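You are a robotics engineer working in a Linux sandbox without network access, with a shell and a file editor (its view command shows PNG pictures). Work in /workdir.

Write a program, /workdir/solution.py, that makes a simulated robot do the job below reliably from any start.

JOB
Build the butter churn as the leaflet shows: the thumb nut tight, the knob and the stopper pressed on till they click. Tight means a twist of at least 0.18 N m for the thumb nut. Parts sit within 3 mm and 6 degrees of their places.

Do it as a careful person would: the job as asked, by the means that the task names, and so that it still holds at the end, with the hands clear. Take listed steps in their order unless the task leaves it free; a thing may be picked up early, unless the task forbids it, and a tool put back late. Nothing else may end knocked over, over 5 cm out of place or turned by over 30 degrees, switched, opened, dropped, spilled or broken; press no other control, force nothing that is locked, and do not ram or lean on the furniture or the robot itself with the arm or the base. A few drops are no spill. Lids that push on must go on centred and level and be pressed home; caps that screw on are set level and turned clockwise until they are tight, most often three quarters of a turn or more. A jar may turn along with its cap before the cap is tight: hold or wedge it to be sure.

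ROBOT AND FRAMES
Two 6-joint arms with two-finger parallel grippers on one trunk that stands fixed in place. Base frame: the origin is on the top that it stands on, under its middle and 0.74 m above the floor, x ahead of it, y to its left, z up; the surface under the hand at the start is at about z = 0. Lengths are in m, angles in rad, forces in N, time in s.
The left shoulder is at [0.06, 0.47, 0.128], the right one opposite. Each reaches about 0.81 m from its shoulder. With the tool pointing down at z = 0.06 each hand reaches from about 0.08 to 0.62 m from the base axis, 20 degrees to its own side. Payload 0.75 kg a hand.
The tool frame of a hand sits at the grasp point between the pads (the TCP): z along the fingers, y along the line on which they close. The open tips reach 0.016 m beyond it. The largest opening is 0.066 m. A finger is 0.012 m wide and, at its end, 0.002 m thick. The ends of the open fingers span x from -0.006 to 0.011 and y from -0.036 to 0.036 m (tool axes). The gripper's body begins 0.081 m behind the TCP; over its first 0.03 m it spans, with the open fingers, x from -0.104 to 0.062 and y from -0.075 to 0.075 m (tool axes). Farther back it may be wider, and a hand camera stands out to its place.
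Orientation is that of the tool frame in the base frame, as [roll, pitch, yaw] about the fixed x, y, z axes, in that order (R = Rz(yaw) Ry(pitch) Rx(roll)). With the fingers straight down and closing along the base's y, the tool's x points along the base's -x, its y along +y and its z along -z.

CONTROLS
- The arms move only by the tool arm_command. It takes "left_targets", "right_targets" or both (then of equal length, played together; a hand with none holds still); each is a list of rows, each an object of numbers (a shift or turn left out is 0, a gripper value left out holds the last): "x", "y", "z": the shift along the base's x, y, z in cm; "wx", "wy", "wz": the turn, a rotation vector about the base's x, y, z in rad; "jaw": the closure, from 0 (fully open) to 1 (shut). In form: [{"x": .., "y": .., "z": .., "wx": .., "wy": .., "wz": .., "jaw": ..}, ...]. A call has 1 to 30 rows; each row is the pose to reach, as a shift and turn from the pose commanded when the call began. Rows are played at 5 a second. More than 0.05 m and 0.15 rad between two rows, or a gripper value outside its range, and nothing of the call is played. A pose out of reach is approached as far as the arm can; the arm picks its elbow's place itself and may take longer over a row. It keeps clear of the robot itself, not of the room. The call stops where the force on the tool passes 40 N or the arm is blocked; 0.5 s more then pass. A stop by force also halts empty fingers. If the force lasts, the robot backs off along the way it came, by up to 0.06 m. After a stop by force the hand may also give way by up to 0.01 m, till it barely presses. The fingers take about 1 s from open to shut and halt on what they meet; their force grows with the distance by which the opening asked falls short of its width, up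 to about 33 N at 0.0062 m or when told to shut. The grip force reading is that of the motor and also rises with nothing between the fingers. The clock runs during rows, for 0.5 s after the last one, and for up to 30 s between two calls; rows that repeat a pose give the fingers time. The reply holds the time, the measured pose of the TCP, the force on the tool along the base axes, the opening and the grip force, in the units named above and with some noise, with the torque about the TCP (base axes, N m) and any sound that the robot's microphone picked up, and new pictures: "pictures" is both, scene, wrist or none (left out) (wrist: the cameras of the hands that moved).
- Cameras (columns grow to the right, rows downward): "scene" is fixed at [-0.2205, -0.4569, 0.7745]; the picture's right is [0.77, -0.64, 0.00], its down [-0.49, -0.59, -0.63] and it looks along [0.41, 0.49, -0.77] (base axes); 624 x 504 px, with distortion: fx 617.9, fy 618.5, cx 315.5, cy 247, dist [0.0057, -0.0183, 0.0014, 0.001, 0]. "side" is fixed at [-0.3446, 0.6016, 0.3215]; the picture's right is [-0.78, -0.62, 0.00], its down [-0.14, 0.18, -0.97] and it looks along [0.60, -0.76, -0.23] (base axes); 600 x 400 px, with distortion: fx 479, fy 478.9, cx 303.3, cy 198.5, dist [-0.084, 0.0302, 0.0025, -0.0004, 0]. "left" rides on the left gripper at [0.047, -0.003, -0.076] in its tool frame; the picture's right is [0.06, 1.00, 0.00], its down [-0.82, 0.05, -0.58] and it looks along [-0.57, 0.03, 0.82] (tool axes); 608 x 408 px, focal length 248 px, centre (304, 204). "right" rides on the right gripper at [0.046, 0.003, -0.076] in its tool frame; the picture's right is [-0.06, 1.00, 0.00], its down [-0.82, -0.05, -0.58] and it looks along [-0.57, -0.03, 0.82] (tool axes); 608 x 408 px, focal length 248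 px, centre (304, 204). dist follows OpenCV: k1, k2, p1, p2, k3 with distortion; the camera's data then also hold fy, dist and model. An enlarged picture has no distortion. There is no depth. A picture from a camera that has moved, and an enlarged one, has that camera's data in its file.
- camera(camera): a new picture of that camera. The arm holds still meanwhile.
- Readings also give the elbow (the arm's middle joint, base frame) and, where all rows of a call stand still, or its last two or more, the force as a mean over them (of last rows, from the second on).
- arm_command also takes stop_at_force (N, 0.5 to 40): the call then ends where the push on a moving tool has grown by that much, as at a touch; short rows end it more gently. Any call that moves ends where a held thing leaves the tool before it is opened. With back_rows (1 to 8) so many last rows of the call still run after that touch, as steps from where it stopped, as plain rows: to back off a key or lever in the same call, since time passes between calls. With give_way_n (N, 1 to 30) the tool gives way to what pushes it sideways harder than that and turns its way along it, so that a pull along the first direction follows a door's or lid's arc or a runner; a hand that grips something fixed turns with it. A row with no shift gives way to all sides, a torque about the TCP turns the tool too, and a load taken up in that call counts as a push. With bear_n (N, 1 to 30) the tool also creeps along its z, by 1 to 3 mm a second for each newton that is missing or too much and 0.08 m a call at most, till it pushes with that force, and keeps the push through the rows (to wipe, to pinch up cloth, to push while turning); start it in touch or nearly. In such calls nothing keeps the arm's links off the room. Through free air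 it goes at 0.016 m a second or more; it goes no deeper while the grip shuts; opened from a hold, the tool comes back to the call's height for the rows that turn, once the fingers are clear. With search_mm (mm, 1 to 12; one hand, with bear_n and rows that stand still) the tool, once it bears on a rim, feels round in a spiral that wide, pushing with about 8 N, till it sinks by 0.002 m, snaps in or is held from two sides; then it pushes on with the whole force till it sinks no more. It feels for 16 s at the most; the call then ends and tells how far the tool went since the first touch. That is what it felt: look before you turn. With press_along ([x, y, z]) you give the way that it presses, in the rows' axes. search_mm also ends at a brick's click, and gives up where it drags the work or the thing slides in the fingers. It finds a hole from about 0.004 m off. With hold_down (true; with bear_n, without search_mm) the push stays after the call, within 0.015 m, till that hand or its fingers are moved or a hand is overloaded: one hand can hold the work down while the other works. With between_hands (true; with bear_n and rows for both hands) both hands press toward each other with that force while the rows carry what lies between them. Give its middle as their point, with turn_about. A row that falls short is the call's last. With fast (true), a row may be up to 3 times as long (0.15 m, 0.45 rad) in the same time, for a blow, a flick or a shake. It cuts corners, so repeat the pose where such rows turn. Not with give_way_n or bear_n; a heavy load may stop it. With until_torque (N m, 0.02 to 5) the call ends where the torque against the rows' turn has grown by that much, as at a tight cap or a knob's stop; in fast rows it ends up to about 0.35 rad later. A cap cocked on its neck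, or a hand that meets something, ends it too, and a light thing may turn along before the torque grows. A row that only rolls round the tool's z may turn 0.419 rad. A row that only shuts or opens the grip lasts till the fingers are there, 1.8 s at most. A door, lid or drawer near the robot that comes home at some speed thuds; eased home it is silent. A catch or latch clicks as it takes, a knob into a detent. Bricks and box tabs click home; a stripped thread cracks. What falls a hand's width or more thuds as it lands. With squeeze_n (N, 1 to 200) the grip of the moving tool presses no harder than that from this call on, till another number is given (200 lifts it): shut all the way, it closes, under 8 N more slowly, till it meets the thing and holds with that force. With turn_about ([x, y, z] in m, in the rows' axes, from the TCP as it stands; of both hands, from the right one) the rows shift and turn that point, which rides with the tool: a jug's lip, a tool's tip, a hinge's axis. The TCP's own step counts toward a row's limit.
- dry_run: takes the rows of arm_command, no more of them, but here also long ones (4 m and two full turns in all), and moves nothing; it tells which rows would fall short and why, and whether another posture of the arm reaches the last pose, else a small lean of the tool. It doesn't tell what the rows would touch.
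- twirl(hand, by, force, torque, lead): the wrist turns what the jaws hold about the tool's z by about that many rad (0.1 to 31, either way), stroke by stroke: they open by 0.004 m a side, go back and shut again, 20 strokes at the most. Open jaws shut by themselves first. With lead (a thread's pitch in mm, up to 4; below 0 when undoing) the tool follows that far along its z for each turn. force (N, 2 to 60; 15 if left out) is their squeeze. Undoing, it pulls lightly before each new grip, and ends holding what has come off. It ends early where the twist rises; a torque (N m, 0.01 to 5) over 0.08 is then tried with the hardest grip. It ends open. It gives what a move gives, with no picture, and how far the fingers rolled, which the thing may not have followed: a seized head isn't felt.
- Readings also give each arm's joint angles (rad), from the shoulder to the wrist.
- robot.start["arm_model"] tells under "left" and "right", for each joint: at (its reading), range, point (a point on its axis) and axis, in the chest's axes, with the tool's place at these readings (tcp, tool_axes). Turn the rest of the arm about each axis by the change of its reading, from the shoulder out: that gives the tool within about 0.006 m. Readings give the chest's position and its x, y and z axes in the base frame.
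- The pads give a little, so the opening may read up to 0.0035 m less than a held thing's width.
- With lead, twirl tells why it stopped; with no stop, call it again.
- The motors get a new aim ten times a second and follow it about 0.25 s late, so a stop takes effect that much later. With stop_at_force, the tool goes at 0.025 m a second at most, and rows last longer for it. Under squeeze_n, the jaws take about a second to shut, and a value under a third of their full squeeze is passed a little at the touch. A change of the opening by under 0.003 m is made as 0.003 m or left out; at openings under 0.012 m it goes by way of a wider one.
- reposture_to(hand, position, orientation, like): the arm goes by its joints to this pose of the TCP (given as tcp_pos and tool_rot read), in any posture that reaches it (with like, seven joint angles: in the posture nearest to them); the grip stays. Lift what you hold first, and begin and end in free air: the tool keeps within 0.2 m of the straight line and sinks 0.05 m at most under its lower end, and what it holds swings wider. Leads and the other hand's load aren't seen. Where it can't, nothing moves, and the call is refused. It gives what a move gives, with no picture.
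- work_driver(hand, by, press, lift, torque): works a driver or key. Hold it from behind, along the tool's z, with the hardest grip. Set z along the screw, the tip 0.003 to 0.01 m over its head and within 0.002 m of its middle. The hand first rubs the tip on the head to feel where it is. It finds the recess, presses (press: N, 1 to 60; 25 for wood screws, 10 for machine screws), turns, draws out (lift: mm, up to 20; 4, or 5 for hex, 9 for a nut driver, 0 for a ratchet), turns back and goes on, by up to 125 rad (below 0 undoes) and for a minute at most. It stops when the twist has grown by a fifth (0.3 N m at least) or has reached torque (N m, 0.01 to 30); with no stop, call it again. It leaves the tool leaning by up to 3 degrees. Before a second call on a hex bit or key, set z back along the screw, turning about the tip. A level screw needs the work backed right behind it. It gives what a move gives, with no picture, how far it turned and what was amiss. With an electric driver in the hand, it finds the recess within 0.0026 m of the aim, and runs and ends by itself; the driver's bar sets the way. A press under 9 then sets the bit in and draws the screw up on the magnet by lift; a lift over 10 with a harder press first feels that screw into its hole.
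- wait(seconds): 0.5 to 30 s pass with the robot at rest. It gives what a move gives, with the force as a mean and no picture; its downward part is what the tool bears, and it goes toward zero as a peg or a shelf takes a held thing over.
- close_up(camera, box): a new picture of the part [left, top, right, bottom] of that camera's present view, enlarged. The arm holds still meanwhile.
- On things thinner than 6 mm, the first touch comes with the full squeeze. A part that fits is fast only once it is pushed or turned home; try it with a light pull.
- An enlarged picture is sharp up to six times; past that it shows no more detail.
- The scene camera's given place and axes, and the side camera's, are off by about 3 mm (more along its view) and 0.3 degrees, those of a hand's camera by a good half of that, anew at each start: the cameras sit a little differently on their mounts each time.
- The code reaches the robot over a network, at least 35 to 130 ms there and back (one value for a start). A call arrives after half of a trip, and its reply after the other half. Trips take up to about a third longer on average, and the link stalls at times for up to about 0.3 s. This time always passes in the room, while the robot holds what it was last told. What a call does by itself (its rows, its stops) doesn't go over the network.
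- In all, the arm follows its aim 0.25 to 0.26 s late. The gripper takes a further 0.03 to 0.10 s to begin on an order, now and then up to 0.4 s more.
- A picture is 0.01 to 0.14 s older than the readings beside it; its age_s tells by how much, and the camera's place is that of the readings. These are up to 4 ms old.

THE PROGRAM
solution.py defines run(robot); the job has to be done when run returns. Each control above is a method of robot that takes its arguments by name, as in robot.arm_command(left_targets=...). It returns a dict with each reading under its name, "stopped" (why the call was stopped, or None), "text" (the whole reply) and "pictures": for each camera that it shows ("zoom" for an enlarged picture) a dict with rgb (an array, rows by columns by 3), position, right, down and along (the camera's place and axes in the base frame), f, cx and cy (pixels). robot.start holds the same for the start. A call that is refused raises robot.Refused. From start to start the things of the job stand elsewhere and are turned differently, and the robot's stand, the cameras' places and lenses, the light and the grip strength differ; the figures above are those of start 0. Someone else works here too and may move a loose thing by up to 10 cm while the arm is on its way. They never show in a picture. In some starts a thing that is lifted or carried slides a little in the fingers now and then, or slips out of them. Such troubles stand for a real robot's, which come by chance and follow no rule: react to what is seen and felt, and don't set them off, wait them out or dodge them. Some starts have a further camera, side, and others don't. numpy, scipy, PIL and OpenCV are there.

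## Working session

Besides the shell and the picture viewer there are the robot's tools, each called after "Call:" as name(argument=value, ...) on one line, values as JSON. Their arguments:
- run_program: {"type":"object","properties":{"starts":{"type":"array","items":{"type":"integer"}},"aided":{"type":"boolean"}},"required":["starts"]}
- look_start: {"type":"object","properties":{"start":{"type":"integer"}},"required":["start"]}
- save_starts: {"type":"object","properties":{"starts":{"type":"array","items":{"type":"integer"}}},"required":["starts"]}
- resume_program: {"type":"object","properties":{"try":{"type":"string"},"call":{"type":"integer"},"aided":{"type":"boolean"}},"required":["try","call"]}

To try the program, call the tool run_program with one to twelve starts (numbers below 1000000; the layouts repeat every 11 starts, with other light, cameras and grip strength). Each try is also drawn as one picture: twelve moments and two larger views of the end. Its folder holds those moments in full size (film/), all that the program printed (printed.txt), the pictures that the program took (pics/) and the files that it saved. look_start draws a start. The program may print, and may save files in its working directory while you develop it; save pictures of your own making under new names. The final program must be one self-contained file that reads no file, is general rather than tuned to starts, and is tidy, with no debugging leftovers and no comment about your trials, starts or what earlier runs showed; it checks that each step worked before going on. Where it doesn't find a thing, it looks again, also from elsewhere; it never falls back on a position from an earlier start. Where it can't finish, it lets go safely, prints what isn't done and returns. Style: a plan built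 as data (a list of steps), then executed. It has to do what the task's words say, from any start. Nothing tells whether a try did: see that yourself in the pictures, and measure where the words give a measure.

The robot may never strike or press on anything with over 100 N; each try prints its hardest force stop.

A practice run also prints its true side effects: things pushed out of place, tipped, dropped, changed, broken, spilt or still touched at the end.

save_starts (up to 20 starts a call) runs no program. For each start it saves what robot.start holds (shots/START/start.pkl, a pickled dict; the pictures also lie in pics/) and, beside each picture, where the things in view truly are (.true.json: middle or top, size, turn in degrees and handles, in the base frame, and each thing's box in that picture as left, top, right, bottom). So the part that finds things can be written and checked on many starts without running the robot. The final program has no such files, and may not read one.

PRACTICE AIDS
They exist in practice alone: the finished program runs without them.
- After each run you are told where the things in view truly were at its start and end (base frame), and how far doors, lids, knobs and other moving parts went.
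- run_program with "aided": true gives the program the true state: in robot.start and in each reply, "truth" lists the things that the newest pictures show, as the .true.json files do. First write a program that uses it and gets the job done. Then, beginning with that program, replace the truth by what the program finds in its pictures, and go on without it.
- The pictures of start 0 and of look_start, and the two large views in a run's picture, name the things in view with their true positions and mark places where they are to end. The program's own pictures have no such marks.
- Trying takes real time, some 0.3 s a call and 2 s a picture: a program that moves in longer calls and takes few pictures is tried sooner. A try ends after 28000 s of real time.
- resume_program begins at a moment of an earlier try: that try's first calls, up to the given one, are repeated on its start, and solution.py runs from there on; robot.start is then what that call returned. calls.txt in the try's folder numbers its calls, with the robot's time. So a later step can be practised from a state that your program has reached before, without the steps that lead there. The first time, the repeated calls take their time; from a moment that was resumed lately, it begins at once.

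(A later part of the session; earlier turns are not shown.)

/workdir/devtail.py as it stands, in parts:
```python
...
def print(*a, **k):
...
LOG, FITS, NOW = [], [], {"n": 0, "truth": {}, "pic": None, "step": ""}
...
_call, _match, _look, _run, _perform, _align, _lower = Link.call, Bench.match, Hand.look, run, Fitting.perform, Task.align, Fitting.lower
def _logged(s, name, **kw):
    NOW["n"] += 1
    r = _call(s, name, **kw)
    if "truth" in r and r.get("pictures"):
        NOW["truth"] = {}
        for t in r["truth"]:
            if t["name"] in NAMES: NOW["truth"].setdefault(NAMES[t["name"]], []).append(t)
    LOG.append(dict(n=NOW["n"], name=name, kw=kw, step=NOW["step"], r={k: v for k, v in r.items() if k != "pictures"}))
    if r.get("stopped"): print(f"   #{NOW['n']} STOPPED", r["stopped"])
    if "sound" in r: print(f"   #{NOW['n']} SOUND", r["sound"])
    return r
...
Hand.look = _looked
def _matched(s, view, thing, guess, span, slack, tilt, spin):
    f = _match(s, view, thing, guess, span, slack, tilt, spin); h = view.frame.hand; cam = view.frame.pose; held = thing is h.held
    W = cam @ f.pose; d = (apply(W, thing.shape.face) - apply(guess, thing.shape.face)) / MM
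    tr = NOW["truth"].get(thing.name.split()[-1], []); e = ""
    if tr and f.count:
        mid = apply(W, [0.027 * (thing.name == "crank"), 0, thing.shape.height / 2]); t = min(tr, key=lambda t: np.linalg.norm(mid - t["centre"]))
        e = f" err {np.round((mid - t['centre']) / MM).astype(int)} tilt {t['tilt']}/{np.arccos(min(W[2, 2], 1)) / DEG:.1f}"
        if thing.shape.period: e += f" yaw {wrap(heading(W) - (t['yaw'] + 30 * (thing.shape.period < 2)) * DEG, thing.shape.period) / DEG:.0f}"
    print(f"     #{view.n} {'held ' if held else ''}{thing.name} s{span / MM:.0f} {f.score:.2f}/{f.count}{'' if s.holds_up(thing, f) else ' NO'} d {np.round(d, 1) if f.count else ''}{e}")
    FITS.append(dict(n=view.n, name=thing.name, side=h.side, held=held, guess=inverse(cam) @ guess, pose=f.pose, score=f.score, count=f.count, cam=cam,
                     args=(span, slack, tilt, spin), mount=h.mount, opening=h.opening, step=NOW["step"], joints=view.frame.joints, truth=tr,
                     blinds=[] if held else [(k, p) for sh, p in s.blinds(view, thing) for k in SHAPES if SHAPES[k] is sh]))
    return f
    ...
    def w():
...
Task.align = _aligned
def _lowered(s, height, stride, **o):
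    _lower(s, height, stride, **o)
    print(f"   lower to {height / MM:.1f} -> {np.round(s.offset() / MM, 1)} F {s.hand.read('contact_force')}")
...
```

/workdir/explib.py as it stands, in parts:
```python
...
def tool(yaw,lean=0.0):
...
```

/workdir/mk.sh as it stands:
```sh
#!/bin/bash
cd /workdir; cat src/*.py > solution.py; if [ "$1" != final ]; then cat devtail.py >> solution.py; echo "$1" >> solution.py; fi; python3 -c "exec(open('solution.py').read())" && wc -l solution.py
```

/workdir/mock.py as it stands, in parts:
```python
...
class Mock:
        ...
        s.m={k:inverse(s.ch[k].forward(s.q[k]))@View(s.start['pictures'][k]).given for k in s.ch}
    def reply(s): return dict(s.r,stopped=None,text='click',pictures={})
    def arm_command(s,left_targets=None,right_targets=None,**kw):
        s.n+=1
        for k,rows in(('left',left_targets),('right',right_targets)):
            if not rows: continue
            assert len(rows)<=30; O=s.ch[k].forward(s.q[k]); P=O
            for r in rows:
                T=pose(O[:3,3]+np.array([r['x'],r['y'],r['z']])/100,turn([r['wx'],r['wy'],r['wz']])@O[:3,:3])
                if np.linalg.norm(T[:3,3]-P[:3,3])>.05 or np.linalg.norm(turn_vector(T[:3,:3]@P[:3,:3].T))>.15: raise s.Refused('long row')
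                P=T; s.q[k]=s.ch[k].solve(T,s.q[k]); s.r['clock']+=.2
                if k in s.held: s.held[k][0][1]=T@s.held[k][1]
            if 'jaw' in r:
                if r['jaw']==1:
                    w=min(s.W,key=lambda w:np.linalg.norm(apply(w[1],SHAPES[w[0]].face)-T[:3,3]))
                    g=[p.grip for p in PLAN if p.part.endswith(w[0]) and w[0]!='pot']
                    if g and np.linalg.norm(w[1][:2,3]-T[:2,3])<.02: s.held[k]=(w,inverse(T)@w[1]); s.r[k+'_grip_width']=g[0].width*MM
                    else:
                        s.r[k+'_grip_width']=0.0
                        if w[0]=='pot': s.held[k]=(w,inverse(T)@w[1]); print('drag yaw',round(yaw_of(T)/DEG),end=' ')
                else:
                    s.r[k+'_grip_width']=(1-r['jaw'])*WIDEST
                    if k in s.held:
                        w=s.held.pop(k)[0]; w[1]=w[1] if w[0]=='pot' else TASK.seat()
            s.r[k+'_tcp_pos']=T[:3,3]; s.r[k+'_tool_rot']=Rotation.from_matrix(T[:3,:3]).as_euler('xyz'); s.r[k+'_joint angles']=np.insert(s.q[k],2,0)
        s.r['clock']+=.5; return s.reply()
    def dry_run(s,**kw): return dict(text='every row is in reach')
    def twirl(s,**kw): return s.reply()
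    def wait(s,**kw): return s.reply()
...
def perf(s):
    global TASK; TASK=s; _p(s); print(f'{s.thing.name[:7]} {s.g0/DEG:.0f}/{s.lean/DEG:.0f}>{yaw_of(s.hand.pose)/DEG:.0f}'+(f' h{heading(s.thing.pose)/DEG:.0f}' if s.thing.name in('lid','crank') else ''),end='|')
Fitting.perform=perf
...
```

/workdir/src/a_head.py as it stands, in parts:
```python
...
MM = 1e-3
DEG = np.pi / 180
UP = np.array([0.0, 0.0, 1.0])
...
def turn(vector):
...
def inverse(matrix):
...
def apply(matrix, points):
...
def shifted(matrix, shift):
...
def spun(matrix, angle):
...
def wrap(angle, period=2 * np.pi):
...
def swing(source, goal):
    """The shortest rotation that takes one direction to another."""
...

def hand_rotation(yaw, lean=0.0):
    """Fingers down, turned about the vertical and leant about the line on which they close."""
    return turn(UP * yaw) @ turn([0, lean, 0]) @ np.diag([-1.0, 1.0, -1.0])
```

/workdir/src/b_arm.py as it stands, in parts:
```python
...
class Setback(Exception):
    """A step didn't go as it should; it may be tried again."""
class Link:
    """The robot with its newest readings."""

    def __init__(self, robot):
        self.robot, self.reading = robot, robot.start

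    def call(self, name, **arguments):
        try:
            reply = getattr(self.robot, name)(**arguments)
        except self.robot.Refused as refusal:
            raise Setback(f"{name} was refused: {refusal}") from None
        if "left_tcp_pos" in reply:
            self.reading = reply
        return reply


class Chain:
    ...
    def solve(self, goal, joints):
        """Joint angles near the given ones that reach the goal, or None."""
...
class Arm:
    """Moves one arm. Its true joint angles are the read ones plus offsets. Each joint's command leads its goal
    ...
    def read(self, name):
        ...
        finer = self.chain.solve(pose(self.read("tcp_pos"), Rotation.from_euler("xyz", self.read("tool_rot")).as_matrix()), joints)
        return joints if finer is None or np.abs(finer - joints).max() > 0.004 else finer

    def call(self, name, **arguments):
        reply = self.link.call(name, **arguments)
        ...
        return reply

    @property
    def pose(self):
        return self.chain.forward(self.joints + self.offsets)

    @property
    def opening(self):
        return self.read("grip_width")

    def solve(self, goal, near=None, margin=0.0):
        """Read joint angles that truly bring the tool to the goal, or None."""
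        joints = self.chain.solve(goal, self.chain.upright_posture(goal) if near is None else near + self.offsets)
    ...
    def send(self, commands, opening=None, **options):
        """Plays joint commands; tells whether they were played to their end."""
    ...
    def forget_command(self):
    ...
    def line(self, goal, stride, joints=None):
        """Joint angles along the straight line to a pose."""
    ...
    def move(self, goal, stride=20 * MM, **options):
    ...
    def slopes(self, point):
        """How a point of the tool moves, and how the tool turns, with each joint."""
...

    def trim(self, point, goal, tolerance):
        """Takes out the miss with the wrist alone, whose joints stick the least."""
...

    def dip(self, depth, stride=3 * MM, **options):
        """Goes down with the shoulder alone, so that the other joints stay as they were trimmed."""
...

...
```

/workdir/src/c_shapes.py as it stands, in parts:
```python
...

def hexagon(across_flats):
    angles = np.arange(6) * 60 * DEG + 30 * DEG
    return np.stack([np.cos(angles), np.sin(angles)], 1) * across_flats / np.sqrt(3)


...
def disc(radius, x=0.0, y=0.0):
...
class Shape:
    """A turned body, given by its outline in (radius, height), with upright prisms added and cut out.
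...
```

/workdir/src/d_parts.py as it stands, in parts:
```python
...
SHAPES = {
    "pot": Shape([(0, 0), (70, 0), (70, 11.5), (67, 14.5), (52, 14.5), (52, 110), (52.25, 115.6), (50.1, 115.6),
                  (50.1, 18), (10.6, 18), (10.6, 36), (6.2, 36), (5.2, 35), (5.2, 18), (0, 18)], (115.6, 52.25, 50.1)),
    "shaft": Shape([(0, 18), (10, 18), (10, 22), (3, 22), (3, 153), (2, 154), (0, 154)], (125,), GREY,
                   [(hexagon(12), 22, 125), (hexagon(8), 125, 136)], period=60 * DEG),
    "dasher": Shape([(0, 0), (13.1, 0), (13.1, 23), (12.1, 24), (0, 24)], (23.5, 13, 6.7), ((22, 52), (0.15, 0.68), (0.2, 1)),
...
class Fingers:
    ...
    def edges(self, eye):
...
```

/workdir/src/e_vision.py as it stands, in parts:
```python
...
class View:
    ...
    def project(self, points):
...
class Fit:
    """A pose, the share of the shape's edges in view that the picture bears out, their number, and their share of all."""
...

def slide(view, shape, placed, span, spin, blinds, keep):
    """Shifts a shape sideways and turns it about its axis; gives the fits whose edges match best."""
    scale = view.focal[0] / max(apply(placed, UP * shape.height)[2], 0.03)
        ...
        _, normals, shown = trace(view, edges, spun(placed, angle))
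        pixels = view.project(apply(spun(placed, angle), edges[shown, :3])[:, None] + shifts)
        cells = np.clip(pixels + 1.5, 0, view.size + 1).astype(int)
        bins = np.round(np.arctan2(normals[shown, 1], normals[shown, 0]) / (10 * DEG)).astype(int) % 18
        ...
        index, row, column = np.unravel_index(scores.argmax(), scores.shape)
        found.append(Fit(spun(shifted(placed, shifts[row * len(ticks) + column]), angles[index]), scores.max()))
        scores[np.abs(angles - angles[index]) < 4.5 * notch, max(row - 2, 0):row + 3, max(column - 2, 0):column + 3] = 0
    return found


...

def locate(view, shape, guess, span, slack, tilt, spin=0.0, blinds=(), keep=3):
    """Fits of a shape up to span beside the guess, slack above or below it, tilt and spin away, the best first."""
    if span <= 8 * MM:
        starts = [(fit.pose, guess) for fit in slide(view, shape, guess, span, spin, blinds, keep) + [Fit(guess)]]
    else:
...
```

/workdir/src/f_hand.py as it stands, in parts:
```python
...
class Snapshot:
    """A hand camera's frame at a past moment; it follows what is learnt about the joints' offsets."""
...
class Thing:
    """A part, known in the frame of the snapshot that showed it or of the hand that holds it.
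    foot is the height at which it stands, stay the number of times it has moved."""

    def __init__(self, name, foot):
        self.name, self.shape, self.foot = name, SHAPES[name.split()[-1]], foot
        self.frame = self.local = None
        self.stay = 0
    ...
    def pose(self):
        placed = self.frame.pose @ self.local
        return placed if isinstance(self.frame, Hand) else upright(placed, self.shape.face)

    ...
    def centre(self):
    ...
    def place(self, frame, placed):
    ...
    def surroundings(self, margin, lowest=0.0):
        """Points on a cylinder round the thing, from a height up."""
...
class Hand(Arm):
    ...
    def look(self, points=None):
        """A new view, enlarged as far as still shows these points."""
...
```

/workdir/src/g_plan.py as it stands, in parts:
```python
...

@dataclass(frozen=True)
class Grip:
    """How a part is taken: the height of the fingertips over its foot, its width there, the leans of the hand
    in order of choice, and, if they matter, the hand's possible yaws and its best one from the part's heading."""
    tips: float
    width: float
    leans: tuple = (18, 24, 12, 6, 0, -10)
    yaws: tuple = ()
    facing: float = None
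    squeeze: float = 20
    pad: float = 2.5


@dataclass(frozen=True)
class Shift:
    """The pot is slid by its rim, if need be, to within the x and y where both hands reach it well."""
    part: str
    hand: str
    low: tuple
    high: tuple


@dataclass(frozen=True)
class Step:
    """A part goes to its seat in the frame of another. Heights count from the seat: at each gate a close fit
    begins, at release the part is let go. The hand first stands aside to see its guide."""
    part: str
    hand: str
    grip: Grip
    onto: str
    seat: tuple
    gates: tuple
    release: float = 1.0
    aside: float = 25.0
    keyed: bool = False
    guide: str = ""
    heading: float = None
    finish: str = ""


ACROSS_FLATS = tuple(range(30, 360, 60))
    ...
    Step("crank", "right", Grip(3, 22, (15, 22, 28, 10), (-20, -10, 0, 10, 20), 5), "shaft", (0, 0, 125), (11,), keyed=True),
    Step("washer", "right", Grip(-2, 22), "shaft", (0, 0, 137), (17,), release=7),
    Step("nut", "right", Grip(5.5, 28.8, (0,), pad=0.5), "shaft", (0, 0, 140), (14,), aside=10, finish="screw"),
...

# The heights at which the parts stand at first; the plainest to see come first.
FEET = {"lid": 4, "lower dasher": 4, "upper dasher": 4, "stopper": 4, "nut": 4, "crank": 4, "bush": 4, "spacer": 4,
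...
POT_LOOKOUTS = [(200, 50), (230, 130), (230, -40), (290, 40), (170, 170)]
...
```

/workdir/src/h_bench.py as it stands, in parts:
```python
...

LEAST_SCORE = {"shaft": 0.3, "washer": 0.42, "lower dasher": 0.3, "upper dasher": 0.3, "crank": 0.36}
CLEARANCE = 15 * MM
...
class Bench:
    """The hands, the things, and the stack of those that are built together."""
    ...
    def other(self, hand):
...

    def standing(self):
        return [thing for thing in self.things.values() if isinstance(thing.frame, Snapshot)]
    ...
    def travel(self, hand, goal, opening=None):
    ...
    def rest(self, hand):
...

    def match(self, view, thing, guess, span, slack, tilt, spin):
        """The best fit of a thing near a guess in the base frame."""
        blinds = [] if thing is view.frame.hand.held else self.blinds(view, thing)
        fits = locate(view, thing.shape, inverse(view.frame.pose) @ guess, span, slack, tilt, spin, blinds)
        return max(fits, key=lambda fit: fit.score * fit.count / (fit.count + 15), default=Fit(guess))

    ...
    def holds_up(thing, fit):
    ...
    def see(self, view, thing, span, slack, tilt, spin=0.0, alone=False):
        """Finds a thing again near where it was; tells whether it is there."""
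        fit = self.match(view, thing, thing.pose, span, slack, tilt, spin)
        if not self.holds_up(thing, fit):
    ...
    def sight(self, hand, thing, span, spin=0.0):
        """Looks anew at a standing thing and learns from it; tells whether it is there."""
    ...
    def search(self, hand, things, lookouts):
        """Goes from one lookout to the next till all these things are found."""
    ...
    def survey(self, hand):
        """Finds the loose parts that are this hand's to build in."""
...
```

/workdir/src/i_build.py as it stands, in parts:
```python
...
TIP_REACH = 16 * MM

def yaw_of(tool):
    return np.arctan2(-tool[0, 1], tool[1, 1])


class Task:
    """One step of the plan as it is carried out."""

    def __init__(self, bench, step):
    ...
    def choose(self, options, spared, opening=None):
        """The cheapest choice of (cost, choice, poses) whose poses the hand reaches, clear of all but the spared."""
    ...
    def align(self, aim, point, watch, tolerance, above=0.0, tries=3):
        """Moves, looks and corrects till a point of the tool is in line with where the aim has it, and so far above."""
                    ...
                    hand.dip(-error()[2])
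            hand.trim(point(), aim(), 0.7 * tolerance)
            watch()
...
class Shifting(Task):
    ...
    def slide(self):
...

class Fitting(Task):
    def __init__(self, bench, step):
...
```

View /workdir/v/a.png

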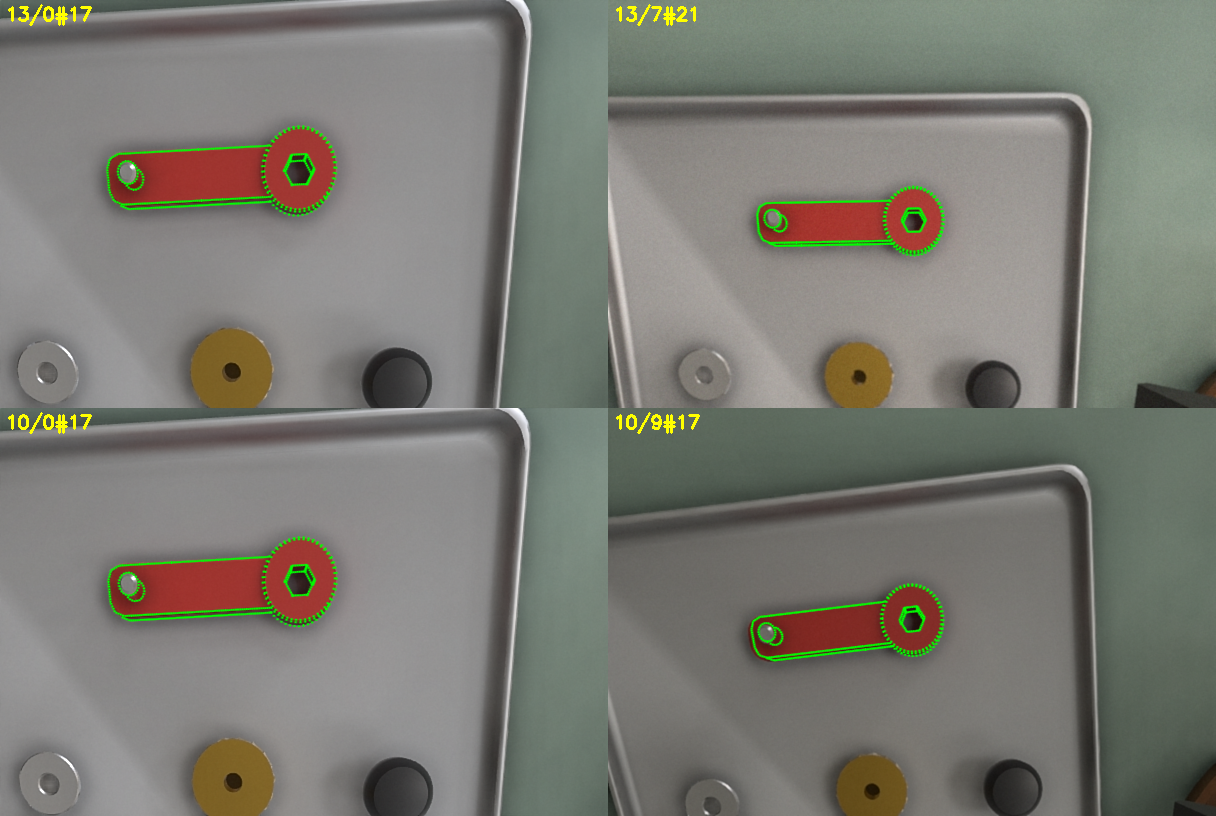

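```bash
cd /workdir && cp -r src /tmp/src_013 && python3 - <<'E'
def sub(f,a,b):
    s=open(f).read(); assert s.count(a)==1,(f,a,s.count(a)); open(f,'w').write(s.replace(a,b))
def between(f,a,b,new):
    s=open(f).read(); i=s.index(a); j=s.index(b,i) if b else len(s); open(f,'w').write(s[:i]+new+s[j:])
# head
sub('src/a_head.py','''def hand_rotation(yaw, lean=0.0):
    """Fingers down, turned about the vertical and leant about the line on which they close."""
    return turn(UP * yaw) @ turn([0, lean, 0]) @ np.diag([-1.0, 1.0, -1.0])''','''def tipped(matrix, pivot, point, shift):
    """The same pose, tipped about one of its points so that another goes by a shift."""
    lever = matrix[:3, :3] @ (point - pivot)
    return pose(apply(matrix, pivot), swing(lever, lever + shift) @ matrix[:3, :3]) @ pose(-pivot)


def hand_rotation(yaw, lean=0.0, sway=0.0):
    """Fingers down, turned about the vertical, leant about the line on which they close and swayed along it."""
    return turn(UP * yaw) @ turn([-sway, 0, 0]) @ turn([0, lean, 0]) @ np.diag([-1.0, 1.0, -1.0])


def yaw_of(tool):
    return np.arctan2(-tool[0, 1], tool[1, 1])''')
# arm
sub('src/b_arm.py','''    """The robot with its newest readings."""

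    def __init__(self, robot):
        self.robot, self.reading = robot, robot.start
''','''    """The robot with its newest readings and the sounds heard so far."""

    def __init__(self, robot):
        self.robot, self.reading, self.sounds = robot, robot.start, []
''')
sub('src/b_arm.py','''            self.reading = reply
''','''            self.reading = reply
        if "heard" in reply:
            self.sounds.append(str(reply["heard"]))
''')
between('src/b_arm.py','    def trim(','    def dip(','''    def shake(self, command, size, stride, fading, count):
        """Lets the wrist swing ever less about a command, going round by stride in each row."""
        phases = stride * np.arange(count) + 45 * DEG
        swings = size * fading ** np.arange(count)[:, None] * np.c_[np.zeros((count, 3)), np.cos(phases), np.sin(phases), 0 * phases]
        return self.send(list(command + swings) + [command])

    def trim(self, point, goal, tolerance):
        """Takes out the miss with the wrist alone, shaking it so that it doesn't stick."""
        for _ in range(3):
            miss = self.miss(point, goal)
            miss[2] *= abs(miss[2]) > 2 * DEG
            if np.linalg.norm(miss[:2]) < tolerance and not miss[2]:
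                return
            step = np.linalg.solve(self.slopes(point)[[0, 1, 5], 3:], miss)
            step *= min(1, 0.05 / np.abs(step[:2]).max())
            if self.shake(self.joints + self.band[:, 0] + np.r_[0, 0, 0, step], 0.023, np.pi, 0.8, 9):
                self.band[:, 0] = self.command - self.joints

''')
# shapes
sub('src/c_shapes.py','''def hexagon(across_flats):
    angles = np.arange(6) * 60 * DEG + 30 * DEG''','''def hexagon(across_flats, first=30):
    angles = (np.arange(6) * 60 + first) * DEG''')
between('src/d_parts.py','    "crank"','    "washer"','''    "crank": Shape([(0, 0), (12, 0), (12, 11.4), (11.4, 12), (0, 12)], (12, 12, 4.5), ((-15, 14), (0.42, 1), (0.12, 1)),
                   [([(7, -7.4), (58.5, -7.4), (61.7, -6.1), (63, -2.9), (63, 2.9), (61.7, 6.1), (58.5, 7.4), (7, 7.4)], 2, 10),
                    (disc(3, 55), 10, 23.5)], [(hexagon(8.5, 0), 0, 12)], 360 * DEG),
''')
# vision
sub('src/e_vision.py','''def slide(view, shape, placed, span, spin, blinds, keep):
    """Shifts a shape sideways and turns it about its axis; gives the fits whose edges match best."""''','''def slide(view, shape, placed, span, spin, blinds, keep, hinge=None):
    """Shifts a shape sideways, or tips it about a hinge, and turns it about its axis; gives the best fits."""''')
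sub('src/e_vision.py','''        pixels = view.project(apply(spun(placed, angle), edges[shown, :3])[:, None] + shifts)
''','''        levers = 1.0 if hinge is None else (edges[shown, 2, None, None] - hinge[2]) / (shape.face - hinge)[2]
        pixels = view.project(apply(spun(placed, angle), edges[shown, :3])[:, None] + levers * shifts)
''')
sub('src/e_vision.py','''        found.append(Fit(spun(shifted(placed, shifts[row * len(ticks) + column]), angles[index]), scores.max()))
''','''        shift = shifts[row * len(ticks) + column]
        moved = shifted(placed, shift) if hinge is None else tipped(placed, hinge, shape.face, shift)
        found.append(Fit(spun(moved, angles[index]), scores.max()))
''')
sub('src/e_vision.py','spin=0.0, blinds=(), keep=3):','spin=0.0, blinds=(), keep=3, hinge=None):')
sub('src/e_vision.py','slide(view, shape, guess, span, spin, blinds, keep) + [Fit(guess)]','slide(view, shape, guess, span, spin, blinds, keep, hinge) + [Fit(guess)]')
# things
sub('src/f_hand.py','''    foot is the height at which it stands, stay the number of times it has moved."""''','''    foot is the height at which it stands, stay the number of times it has moved, hinge a point about which it can lean."""''')
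sub('src/f_hand.py','self.frame = self.local = None','self.frame = self.local = self.hinge = None')
sub('src/f_hand.py','if isinstance(self.frame, Hand) else','if isinstance(self.frame, Hand) or self.hinge is not None else')
sub('src/h_bench.py','''    def match(self, view, thing, guess, span, slack, tilt, spin):''','''    def match(self, view, thing, guess, span, slack, tilt, spin, hinge=None):''')
sub('src/h_bench.py','span, slack, tilt, spin, blinds)\n','span, slack, tilt, spin, blinds, hinge=hinge)\n')
sub('src/h_bench.py','''        """Finds a thing again near where it was; tells whether it is there."""
        fit = self.match(view, thing, thing.pose, span, slack, tilt, spin)''','''        """Finds a thing again near where it was, moved alone or with its stack; tells whether it is there."""
        fit = self.match(view, thing, thing.pose, span, slack, tilt, spin, thing.hinge if alone else None)''')
sub('src/h_bench.py',', "crank": 0.36}',', "crank": 0.4}')
sub('src/h_bench.py','''    def standing(self):''','''    @property
    def base(self):
        """The part by which the stack is best found."""
        return self.things["lid" if self.things["lid"] in self.stack else "pot"]

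    @property
    def top(self):
        return max(member.foot + member.shape.height for member in self.stack)

    def standing(self):''')
# plan
between('src/g_plan.py','@dataclass(frozen=True)\nclass Grip','# The heights at which','''@dataclass(frozen=True)
class Grip:
    """How a part is taken: the height of the fingertips over its foot, its width there, the leans and sways of the
    hand in order of choice, and, if they matter, the hand's possible yaws and its best one from the part's heading."""
    tips: float
    width: float
    leans: tuple = (18, 24, 12, 6, 0, -10)
    yaws: tuple = ()
    facing: float = None
    sways: tuple = (0,)
    squeeze: float = 20
    pad: float = 2.5


@dataclass(frozen=True)
class Shift:
    """The pot is slid by its rim, if need be, to within the x and y where both hands reach it well."""
    part: str
    hand: str
    low: tuple
    high: tuple


@dataclass(frozen=True)
class Step:
    """A part is set with its foot at a height over the table. Each gate names a part and the height at which a close
    fit with it begins; the seat lies radius from the last one's axis. The part is let go drop above its seat. key is
    its angle to the shaft's flats. To see the stack, the hand first stands ahead of it or beside it."""
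    part: str
    hand: str
    grip: Grip
    foot: float
    gates: tuple
    radius: float = 0.0
    drop: float = 1.0
    key: float = None
    heading: float = None
    ahead: float = 25.0
    beside: float = 0.0
    finish: str = "set"


ACROSS_FLATS = tuple(range(30, 360, 60))
DASHER = Grip(15.5, 26.2, yaws=ACROSS_FLATS)
CRANK = Grip(4, 24, (18, 24, 12), (-20, -10, 0, 10, 20), 5, (0, 5, 9, -5, -9))
PLAN = [
    Shift("pot", "right", (193, -66), (232, -5)),
    Step("shaft", "right", Grip(100, 12, (0, 5, 10), ACROSS_FLATS, squeeze=33), 18, (("pot", 36),), ahead=0),
    Step("lower dasher", "left", DASHER, 40, (("shaft", 143),), drop=35, key=0, ahead=45),
    Step("spacer", "right", Grip(4, 24), 64, (("shaft", 143),), drop=22),
    Step("upper dasher", "left", DASHER, 78, (("shaft", 143),), drop=3, key=0, ahead=45),
    Step("lid", "left", Grip(19.5, 34, (20, 25, 15), tuple(range(0, 360, 10)), 50), 107, (("shaft", 143), ("pot", 115.6)),
         heading=45, ahead=0, beside=125),
    Step("bush", "right", Grip(13, 30), 123, (("shaft", 143), ("lid", 135))),
    Step("stopper", "left", Grip(14, 24, squeeze=33), 114, (("lid", 124),), radius=34.6, finish="press"),
    Step("crank", "right", CRANK, 143, (("shaft", 154),), key=30),
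    Step("washer", "right", Grip(-2, 22), 155, (("crank", 172),), drop=7),
    Step("nut", "right", Grip(5.5, 28.8, (0,), pad=0.5), 158, (("crank", 172),), ahead=10, finish="screw"),
    Step("knob", "right", Grip(14, 23, squeeze=33), 153, (("crank", 166.5),), radius=55, finish="press"),
]

''')
f='src/i_build.py'
between(f,'\n\ndef yaw_of','\n\nclass Task','')
between(f,'class Fitting','',r'''class Blocking(Task):
    """The shut fingers of the free hand stand in the crank's way, so that the shaft can't turn with the nut."""

    RADIUS, HEIGHT, LEAN = 44 * MM, 150 * MM, 78 * DEG

    def __init__(self, bench, step):
        super().__init__(bench, step)
        self.hand, self.thing = bench.other(self.hand), bench.things["crank"]
        self.angle = None

    def stance(self, out, rise=0.0, lean=LEAN):
        rotation = hand_rotation(self.angle, lean)
        tips = np.r_[self.bench.base.centre[:2], self.HEIGHT + rise] + turn(UP * self.angle)[:, 0] * (self.RADIUS + out)
        return pose(tips - rotation @ [3 * MM, 0, TIP_REACH], rotation)

    def begin(self):
        bench, hand = self.bench, self.hand
        angles = [angle for angle in np.array([80, 90, 70, 60, 100]) * DEG if abs(wrap(angle - heading(self.thing.pose))) > 25 * DEG]
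        self.angle = angles[0]
        bench.travel(hand, self.stance(110 * MM, 40 * MM, 20 * DEG), 0.0)
        hand.move(self.stance(50 * MM, 15 * MM))
        for out in (22 * MM, 0):
            if not bench.sight(hand, bench.base, 25 * MM):
                raise Setback("the churn isn't seen from the side")
            hand.move(self.stance(out), 8 * MM)

    def end(self):
        if self.angle is not None:
            self.hand.move(self.stance(50 * MM, 15 * MM), 12 * MM)
            self.hand.move(self.stance(110 * MM, 40 * MM, 20 * DEG))
            self.angle = None


class Fitting(Task):
    def __init__(self, bench, step):
        super().__init__(bench, step)
        self.grip, self.opening = step.grip, (step.grip.width + 16) * MM
        self.guide = bench.things[step.gates[0][0]]
        self.blocking = Blocking(bench, step)
        self.stance = self.stood = None
        self.angle = self.held_score = 0.0
        self.touching = False

    # ------------------------------------------------------------ taking

    def grasp(self, lift, stance=None):
        yaw, lean, sway = stance or self.stance
        placed = self.thing.pose
        rotation = hand_rotation(yaw + (heading(placed) if self.grip.yaws else 0), lean, sway)
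        tips = apply(placed, UP * (self.grip.tips * MM + lift))
        return pose(tips - rotation @ [self.grip.pad * MM, 0, TIP_REACH], rotation)

    def choose_stance(self, lift):
        grip, options = self.grip, []
        for yaw, lean, sway in itertools.product(grip.yaws or range(-120, 121, 20), grip.leans, grip.sways):
            stance = (yaw * DEG, lean * DEG, sway * DEG)
            goals = [self.grasp(height, stance) for height in (lift, 0)]
            twist = yaw_of(goals[0]) if grip.facing is None else wrap((yaw - grip.facing) * DEG)
            options.append((0.5 * grip.leans.index(lean) + 0.1 * abs(sway) + abs(twist), stance, goals))
        self.stance = self.choose(options, [self.thing], self.opening)

    def hover_over_part(self, lift):
        """Brings the open hand over the part, wherever it now is."""
        bench, hand, thing = self.bench, self.hand, self.thing
        for _ in range(5):
            if thing.frame is None:
                bench.survey(hand)
            self.choose_stance(lift)
            bench.travel(hand, self.grasp(lift), self.opening)
            expected = thing.centre
            if not bench.sight(hand, thing, 20 * MM, np.pi if thing.shape.radius < 20 * MM else 20 * DEG):
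                thing.frame = None
            elif np.linalg.norm(thing.centre - expected) < 25 * MM:
                return
        raise Setback(f"the {thing.name} isn't where it is looked for")

    def watch_part(self):
        view = self.hand.look(self.thing.surroundings(8 * MM, max(self.thing.shape.face[2] - 70 * MM, 0)))
        if not self.bench.see(view, self.thing, 5 * MM, 3 * MM, 1.5 * DEG, 6 * DEG):
            raise Setback(f"the {self.thing.name} is no longer under the hand")

    def is_gripped(self):
        return -5.5 * MM < self.hand.opening - self.grip.width * MM < 2.5 * MM

    def take(self):
        bench, hand, thing, grip = self.bench, self.hand, self.thing, self.grip
        over = thing.shape.height - grip.tips * MM + 5 * MM
        self.hover_over_part(over + 25 * MM)
        for lift, tolerance in ((over, 2.5 * MM), (0, 1.2 * MM)):
            self.align(lambda: self.grasp(lift), lambda: UP * TIP_REACH, self.watch_part, tolerance)
        self.stood = thing.pose
        hand.grip(0, grip.squeeze)
        if not self.is_gripped():
            raise Setback(f"the fingers missed the {thing.name}")
        hand.held, self.held_score = thing, 1.0
        thing.place(hand, self.stood)
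        thing.local = shifted(thing.local, [0, -apply(thing.local, UP * grip.tips * MM)[1], 0])
        if thing.name == "shaft":
            bench.holders.append(self.stood[:3, 3])
        hand.move(shifted(hand.pose, UP * 40 * MM), 10 * MM)
        self.watch_held(hand.look(thing.surroundings(6 * MM)))

    def watch_held(self, view):
        """Finds how the part sits in the fingers."""
        bench, thing = self.bench, self.thing
        if not self.is_gripped():
            raise Setback(f"the {thing.name} has slipped out")
        fit = bench.match(view, thing, thing.pose, 1.5 * MM, 1.5 * MM, 0.7 * DEG, 3 * DEG)
        if fit.score < 0.9 * self.held_score:
            slid = bench.match(view, thing, thing.pose, 6 * MM, 8 * MM, 6 * DEG, 20 * DEG)
            fit = slid if slid.score > fit.score + 0.02 else fit
        if not bench.holds_up(thing, fit):
            raise Setback(f"the {thing.name} isn't seen in the fingers")
        self.held_score = fit.score
        thing.place(self.hand, view.frame.pose @ fit.pose)

    # ------------------------------------------------------------ building in

    def seat(self, height, angle=None):
        """The part's pose with its foot at a height over the table, in line with its guide."""
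        angle = (self.angle if angle is None else angle)
        if self.step.key is not None:
            angle += heading(self.bench.things["shaft"].pose) + self.step.key * DEG
        return pose(apply(self.guide.pose, [self.step.radius * MM, 0, height - self.guide.foot]), turn(UP * angle))

    def carry(self, height, angle=None):
        return self.seat(height, angle) @ inverse(self.thing.local)

    def height(self):
        """How high the part's foot is over the table."""
        return self.thing.pose[2, 3] - self.guide.pose[2, 3] + self.guide.foot

    def stand_off(self, angle=None):
        goal = self.carry(self.bench.top + 22 * MM, angle)
        if self.step.beside:
            goal = self.carry(self.bench.top + 22 * MM, (self.angle if angle is None else angle) - yaw_of(goal))
            return shifted(goal, [0, self.step.beside * MM * (1 if self.hand.side == "left" else -1), 0])
        return shifted(goal, turn(UP * yaw_of(goal))[:, 0] * self.step.ahead * MM)

    def choose_angle(self):
        step, options = self.step, []
        for angle in np.arange(0, 360, 15 if step.key is None else 60) * DEG:
            goals = [self.stand_off(angle), self.carry(self.bench.top, angle), self.carry((step.foot + step.drop) * MM, angle)]
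            cost = abs(yaw_of(goals[1])) if step.heading is None else abs(wrap(angle - step.heading * DEG))
            options.append((cost, angle, goals[bool(step.beside):]))
        spared = [member for member in self.bench.stack
                  if np.linalg.norm((member.centre - self.seat(0)[:3, 3])[:2]) < member.shape.radius]
        self.angle = self.choose(options, spared)

    def inspect_stack(self):
        """Looks at the pot or its lid, then closer at the guide; tells whether they are where they were."""
        bench, hand, guide, base = self.bench, self.hand, self.guide, self.bench.base
        if not bench.sight(hand, base, 25 * MM, 15 * DEG):
            return False
        if guide is base:
            return True
        guide.place(base.frame, pose(base.pose[:3, 3] + UP * (guide.foot - base.foot), turn(UP * heading(guide.pose))))
        view = hand.look(guide.surroundings(18 * MM, max(guide.shape.height - 55 * MM, 0)))
        span = 8 * MM if base.name == "pot" else 3 * MM
        return any(bench.see(view, guide, span, 1.5 * MM, 0.7 * DEG, spin, alone=True) for spin in (30 * DEG, np.pi))

    def hover_over_stack(self):
        bench, hand = self.bench, self.hand
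        self.guide, self.touching = bench.things[self.step.gates[0][0]], False
        for _ in range(4):
            self.choose_angle()
            bench.travel(hand, self.stand_off())
            expected = bench.base.centre
            if not self.inspect_stack():
                bench.search(hand, [bench.base], POT_LOOKOUTS)
            elif np.linalg.norm(bench.base.centre - expected) < 25 * MM:
                self.choose_angle()
                return
        raise Setback("the churn isn't where it is looked for")

    def watch_both(self):
        """Sees the held part and its guide in one view. Once they may touch, the guide may be pushed or hidden."""
        thing, guide = self.thing, self.guide
        circle = disc(np.clip(thing.shape.radius + 8 * MM, 20 * MM, 30 * MM))
        points = apply(thing.pose, [(x, y, z) for x, y in circle for z in (-20 * MM, min(thing.shape.height, 35 * MM))])
        if len(guide.shape.face_radii):
            points = np.vstack([points, guide.surroundings(2 * MM, guide.shape.face[2])])
        view = self.hand.look(points)
        self.watch_held(view)
        alone, spin = self.touching and guide.hinge is not None, 0.0 if guide.name == "lid" else 4 * DEG
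        seen = any(self.bench.see(view, guide, span, 1 * MM, 0.5 * DEG, spin, alone) for span in (3.5 * MM, 8 * MM))
        if not seen and not self.touching:
            raise Setback(f"the {guide.name} isn't seen under the {thing.name}")

    def line_up(self, height, tolerance, above):
        self.align(lambda: self.carry(height), lambda: self.thing.local[:3, 3], self.watch_both, tolerance, above)

    def pass_gate(self, gate):
        """Sets the part in line, pushes it gently into the fit, and rubs it round on the rim if it doesn't go in."""
        hand = self.hand
        for _ in range(5):
            self.line_up(gate, 0.7 * MM, 4 * MM)
            hand.dip(self.height() - gate + 8 * MM, learn=False)
            if self.height() > gate - 4 * MM:
                hand.shake(hand.command + 0.006 * np.eye(6)[1], 0.018, 60 * DEG, 0.96, 18)
            self.watch_both()
            if self.height() < gate - 3.5 * MM:
                return
        raise Setback(f"the {self.thing.name} doesn't go in")

    def lower(self, height):
        """Takes the part down to a height, and on the way into the middle of the churn if it is on a leaning shaft."""
        hand = self.hand
        if self.guide.hinge is not None:
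            self.guide.place(self.guide.frame, tipped(self.guide.pose, self.guide.hinge, self.guide.shape.face,
                                                      (self.bench.base.centre - self.guide.centre) * [1, 1, 0]))
        for level in sorted({max(self.height() - 10 * MM, height), height}, reverse=True):
            hand.move(shifted(self.carry(level), 0), 8 * MM, learn=False)
        for _ in range(3):
            if self.height() < height + 2.5 * MM:
                return
            hand.shake(hand.command + 0.006 * np.eye(6)[1], 0.018, 60 * DEG, 0.9, 9)
        raise Setback(f"the {self.thing.name} sticks on its way down")

    def set(self):
        for name, gate in self.step.gates:
            self.guide = self.bench.things[name]
            self.pass_gate(gate * MM)
        self.lower((self.step.foot + self.step.drop) * MM)

    def press(self):
        hand, sounds = self.hand, self.bench.link.sounds
        sounds.clear()
        self.pass_gate(self.step.gates[0][1] * MM)
        for force in (18, 24, 30):
            hand.send([hand.command] * 12, bear_n=force, press_along=[0, 0, -1])
            print("PRESS", force, self.height() / MM, sounds)
            if any(word in sound for sound in sounds for word in ("snap", "click")):
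                return
        raise Setback(f"the {self.thing.name} doesn't click")

    def screw(self):
        hand, gate = self.hand, self.step.gates[0][1] * MM
        self.line_up(gate, 0.6 * MM, 4 * MM)
        hand.dip(self.height() - gate + 4 * MM, learn=False)
        self.watch_both()
        for _ in range(5):
            reply = hand.call("twirl", hand=hand.side, by=12.0, force=15, torque=0.25, lead=1.5)
            hand.forget_command()
            print("TWIRL", self.height() / MM, [line for line in reply["text"].split("\n") if not line.startswith(("left", "right", "chest"))])
            self.bench.other(hand).look()

    def let_go(self):
        bench, hand, thing = self.bench, self.hand, self.thing
        hand.grip((self.grip.width + 10) * MM)
        hand.held = None
        thing.foot = self.step.foot * MM
        thing.place(Snapshot(hand), self.seat(thing.foot))
        thing.stay += 1
        bench.stack.append(thing)
        rise = self.seat(bench.top + 12 * MM)[2, 3] - apply(hand.pose, UP * TIP_REACH)[2]
        hand.move(shifted(hand.pose, UP * rise), 12 * MM, learn=False)

    def build_in(self):
        if self.step.finish == "screw":
            self.blocking.begin()
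        self.hover_over_stack()
        self.line_up(self.bench.top + 7 * MM, 1.5 * MM, 0.0)
        self.touching = True
        getattr(self, self.step.finish)()
        self.let_go()
        self.blocking.end()

    def check(self):
        """Sees that the part sits on its seat."""
        bench, thing = self.bench, self.thing
        view = self.hand.look(thing.surroundings(10 * MM, max(thing.shape.face[2] - 70 * MM, 0)))
        if thing.name == "shaft":
            thing.hinge = UP * 9 * MM
        if not bench.see(view, thing, 6 * MM, 6 * MM, 2 * DEG, 10 * DEG, alone=True):
            print(f"the {thing.name} isn't seen on its seat")
        print("CHECK", thing.name, np.round((thing.pose - self.seat(thing.foot))[:3, 3] / MM, 1))

    def perform(self):
        self.bench.rest(self.bench.other(self.hand))
        self.take()
        self.build_in()
        self.check()


def execute(bench, plan):
    for step in plan:
        (Shifting if isinstance(step, Shift) else Fitting)(bench, step).perform()


def run(robot):
    bench = Bench(robot)
    try:
        for hand in bench.hands.values():
            bench.survey(hand)
        execute(bench, PLAN)
        for hand in bench.hands.values():
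            bench.rest(hand)
    except Setback as setback:
        print("not done:", setback)
''')
sub(f,'hand.move(shifted(self.carry(level), 0), 8 * MM','hand.move(self.carry(level), 8 * MM')
sub(f,'0.7 * tolerance','0.65 * tolerance')
# dev tail
d='devtail.py'
sub(d,'''    if "sound" in r: print(f"   #{NOW['n']} SOUND", r["sound"])''','''    if "heard" in r: print(f"   #{NOW['n']} SOUND", r["heard"])''')
sub(d,'''def _matched(s, view, thing, guess, span, slack, tilt, spin):
    f = _match(s, view, thing, guess, span, slack, tilt, spin);''','''def _matched(s, view, thing, guess, span, slack, tilt, spin, hinge=None):
    f = _match(s, view, thing, guess, span, slack, tilt, spin, hinge);''')
between(d,'def _lowered','',r'''def _lowered(s, height):
    _lower(s, height)
    print(f"   lower to {height / MM:.1f} -> {s.height() / MM:.1f} F {s.hand.read('contact_force')}")
Fitting.lower = _lowered
_gate, _shake = Fitting.pass_gate, Arm.shake
def _gated(s, gate):
    n = NOW["n"]; _gate(s, gate); print(f"   GATE {s.thing.name}/{s.guide.name} passed by {(gate - s.height()) / MM:.1f} in {NOW['n'] - n} calls")
def _shaken(s, command, size, stride, *a):
    z = s.pose[2, 3]; r = _shake(s, command, size, stride, *a)
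    if stride < 3: print(f"    RUB sank {(z - s.pose[2, 3]) / MM:.1f}")
    return r
Fitting.pass_gate, Arm.shake = _gated, _shaken
def save(tag, obj):
    link = obj.link if isinstance(obj, Bench) else obj.bench.link
    ids = {id(link): "link", **{id(v): k for k, v in SHAPES.items()}}
    class P(pickle.Pickler):
        def persistent_id(s, o):
            if isinstance(o, Step): return "step:" + o.part
            if isinstance(o, Grip): return "grip:" + next(p.part for p in PLAN if getattr(p, "grip", 0) is o)
            if isinstance(o, type) and globals().get(o.__name__) is o and o is not Rotation: return "class:" + o.__name__
            return ids.get(id(o))
        def reducer_override(s, o):
            return (object.__new__, (type(o),), o.__dict__) if type(o) in (Bench, Hand, Thing, Snapshot, Chain) or isinstance(o, Task) else NotImplemented
    with open(f"state_{tag.replace(' ', '_')}_{NOW['n']}.pkl", "wb") as f: P(f).dump(obj)
def load(path, robot):
    link = Link(robot); NOW["n"] = int(path[:-4].split("_")[-1])
    class U(pickle.Unpickler):
        def persistent_load(s, k):
            kind, _, name = k.partition(":")
            if kind in ("step", "grip"):
                p = next(p for p in PLAN if p.part == name and isinstance(p, Step)); return p if kind == "step" else p.grip
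            return link if k == "link" else globals()[name] if kind == "class" else SHAPES[k]
    return U(open(path, "rb")).load()
def _performed(s):
    NOW["step"] = s.thing.name
    print(f"== {s.thing.name} #{NOW['n']} t {s.bench.link.reading['clock']} offsets {np.round(s.hand.offsets / DEG, 1)}")
    s.hand.call("wait", seconds=0.5); save(s.thing.name, s.bench)
    _perform(s)
    print(f"   stance {np.round(np.array(s.stance or 0) / DEG)} place yaw {yaw_of(s.hand.pose) / DEG:.0f}")
Fitting.perform = _performed
RESUME = None
def run(robot):
    np.set_printoptions(suppress=True)
    try: RESUME(robot) if RESUME else _run(robot)
    except Exception: print(traceback.format_exc())
    finally: pickle.dump(dict(log=LOG, fits=FITS), open("log.pkl", "wb"))
''')
m='mock.py'
sub(m,"w[1]=w[1] if w[0]=='pot' else TASK.seat()","w[1]=w[1] if w[0]=='pot' else TASK.seat(TASK.step.foot*MM)")
sub(m,"text='click',pictures={}","text='',heard='snap',pictures={}")
sub(m,"{s.lean/DEG:.0f}>","{s.stance[1]/DEG:.0f}/{s.stance[2]/DEG:.0f}>")
sub(m,"def twirl(s,**kw): return s.reply()","def twirl(s,**kw): s.r['tw']=1; return s.reply()")
E
./mk.sh "" && timeout 550 python3 mock.py 3 9
```

```text
1640 solution.py
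3 12: drag yaw 90 shaft 25/0/0>-0|lower d 29/18/0>60|spacer -60/18/0>5|upper d 29/18/0>60|lid -41/20/0>80 h30|bush 0/18/0>5|stopper -0/18/0>31|crank -75/18/9>-40 h-60|washer 0/18/0>5|nut 40/0/0>-0|knob -0/18/0>5|clock 330 pics 137 cpu 8
9 12: shaft -28/0/0>0|lower d 28/18/0>60|spacer -60/18/0>-2|upper d -32/18/0>60|lid -42/20/0>80 h30|bush 0/18/0>-2|stopper -0/18/0>32|crank -68/18/9>-40 h-60|washer 0/18/0>-2|nut -40/0/0>3|knob -20/18/0>-7|clock 325 pics 135 cpu 7
```

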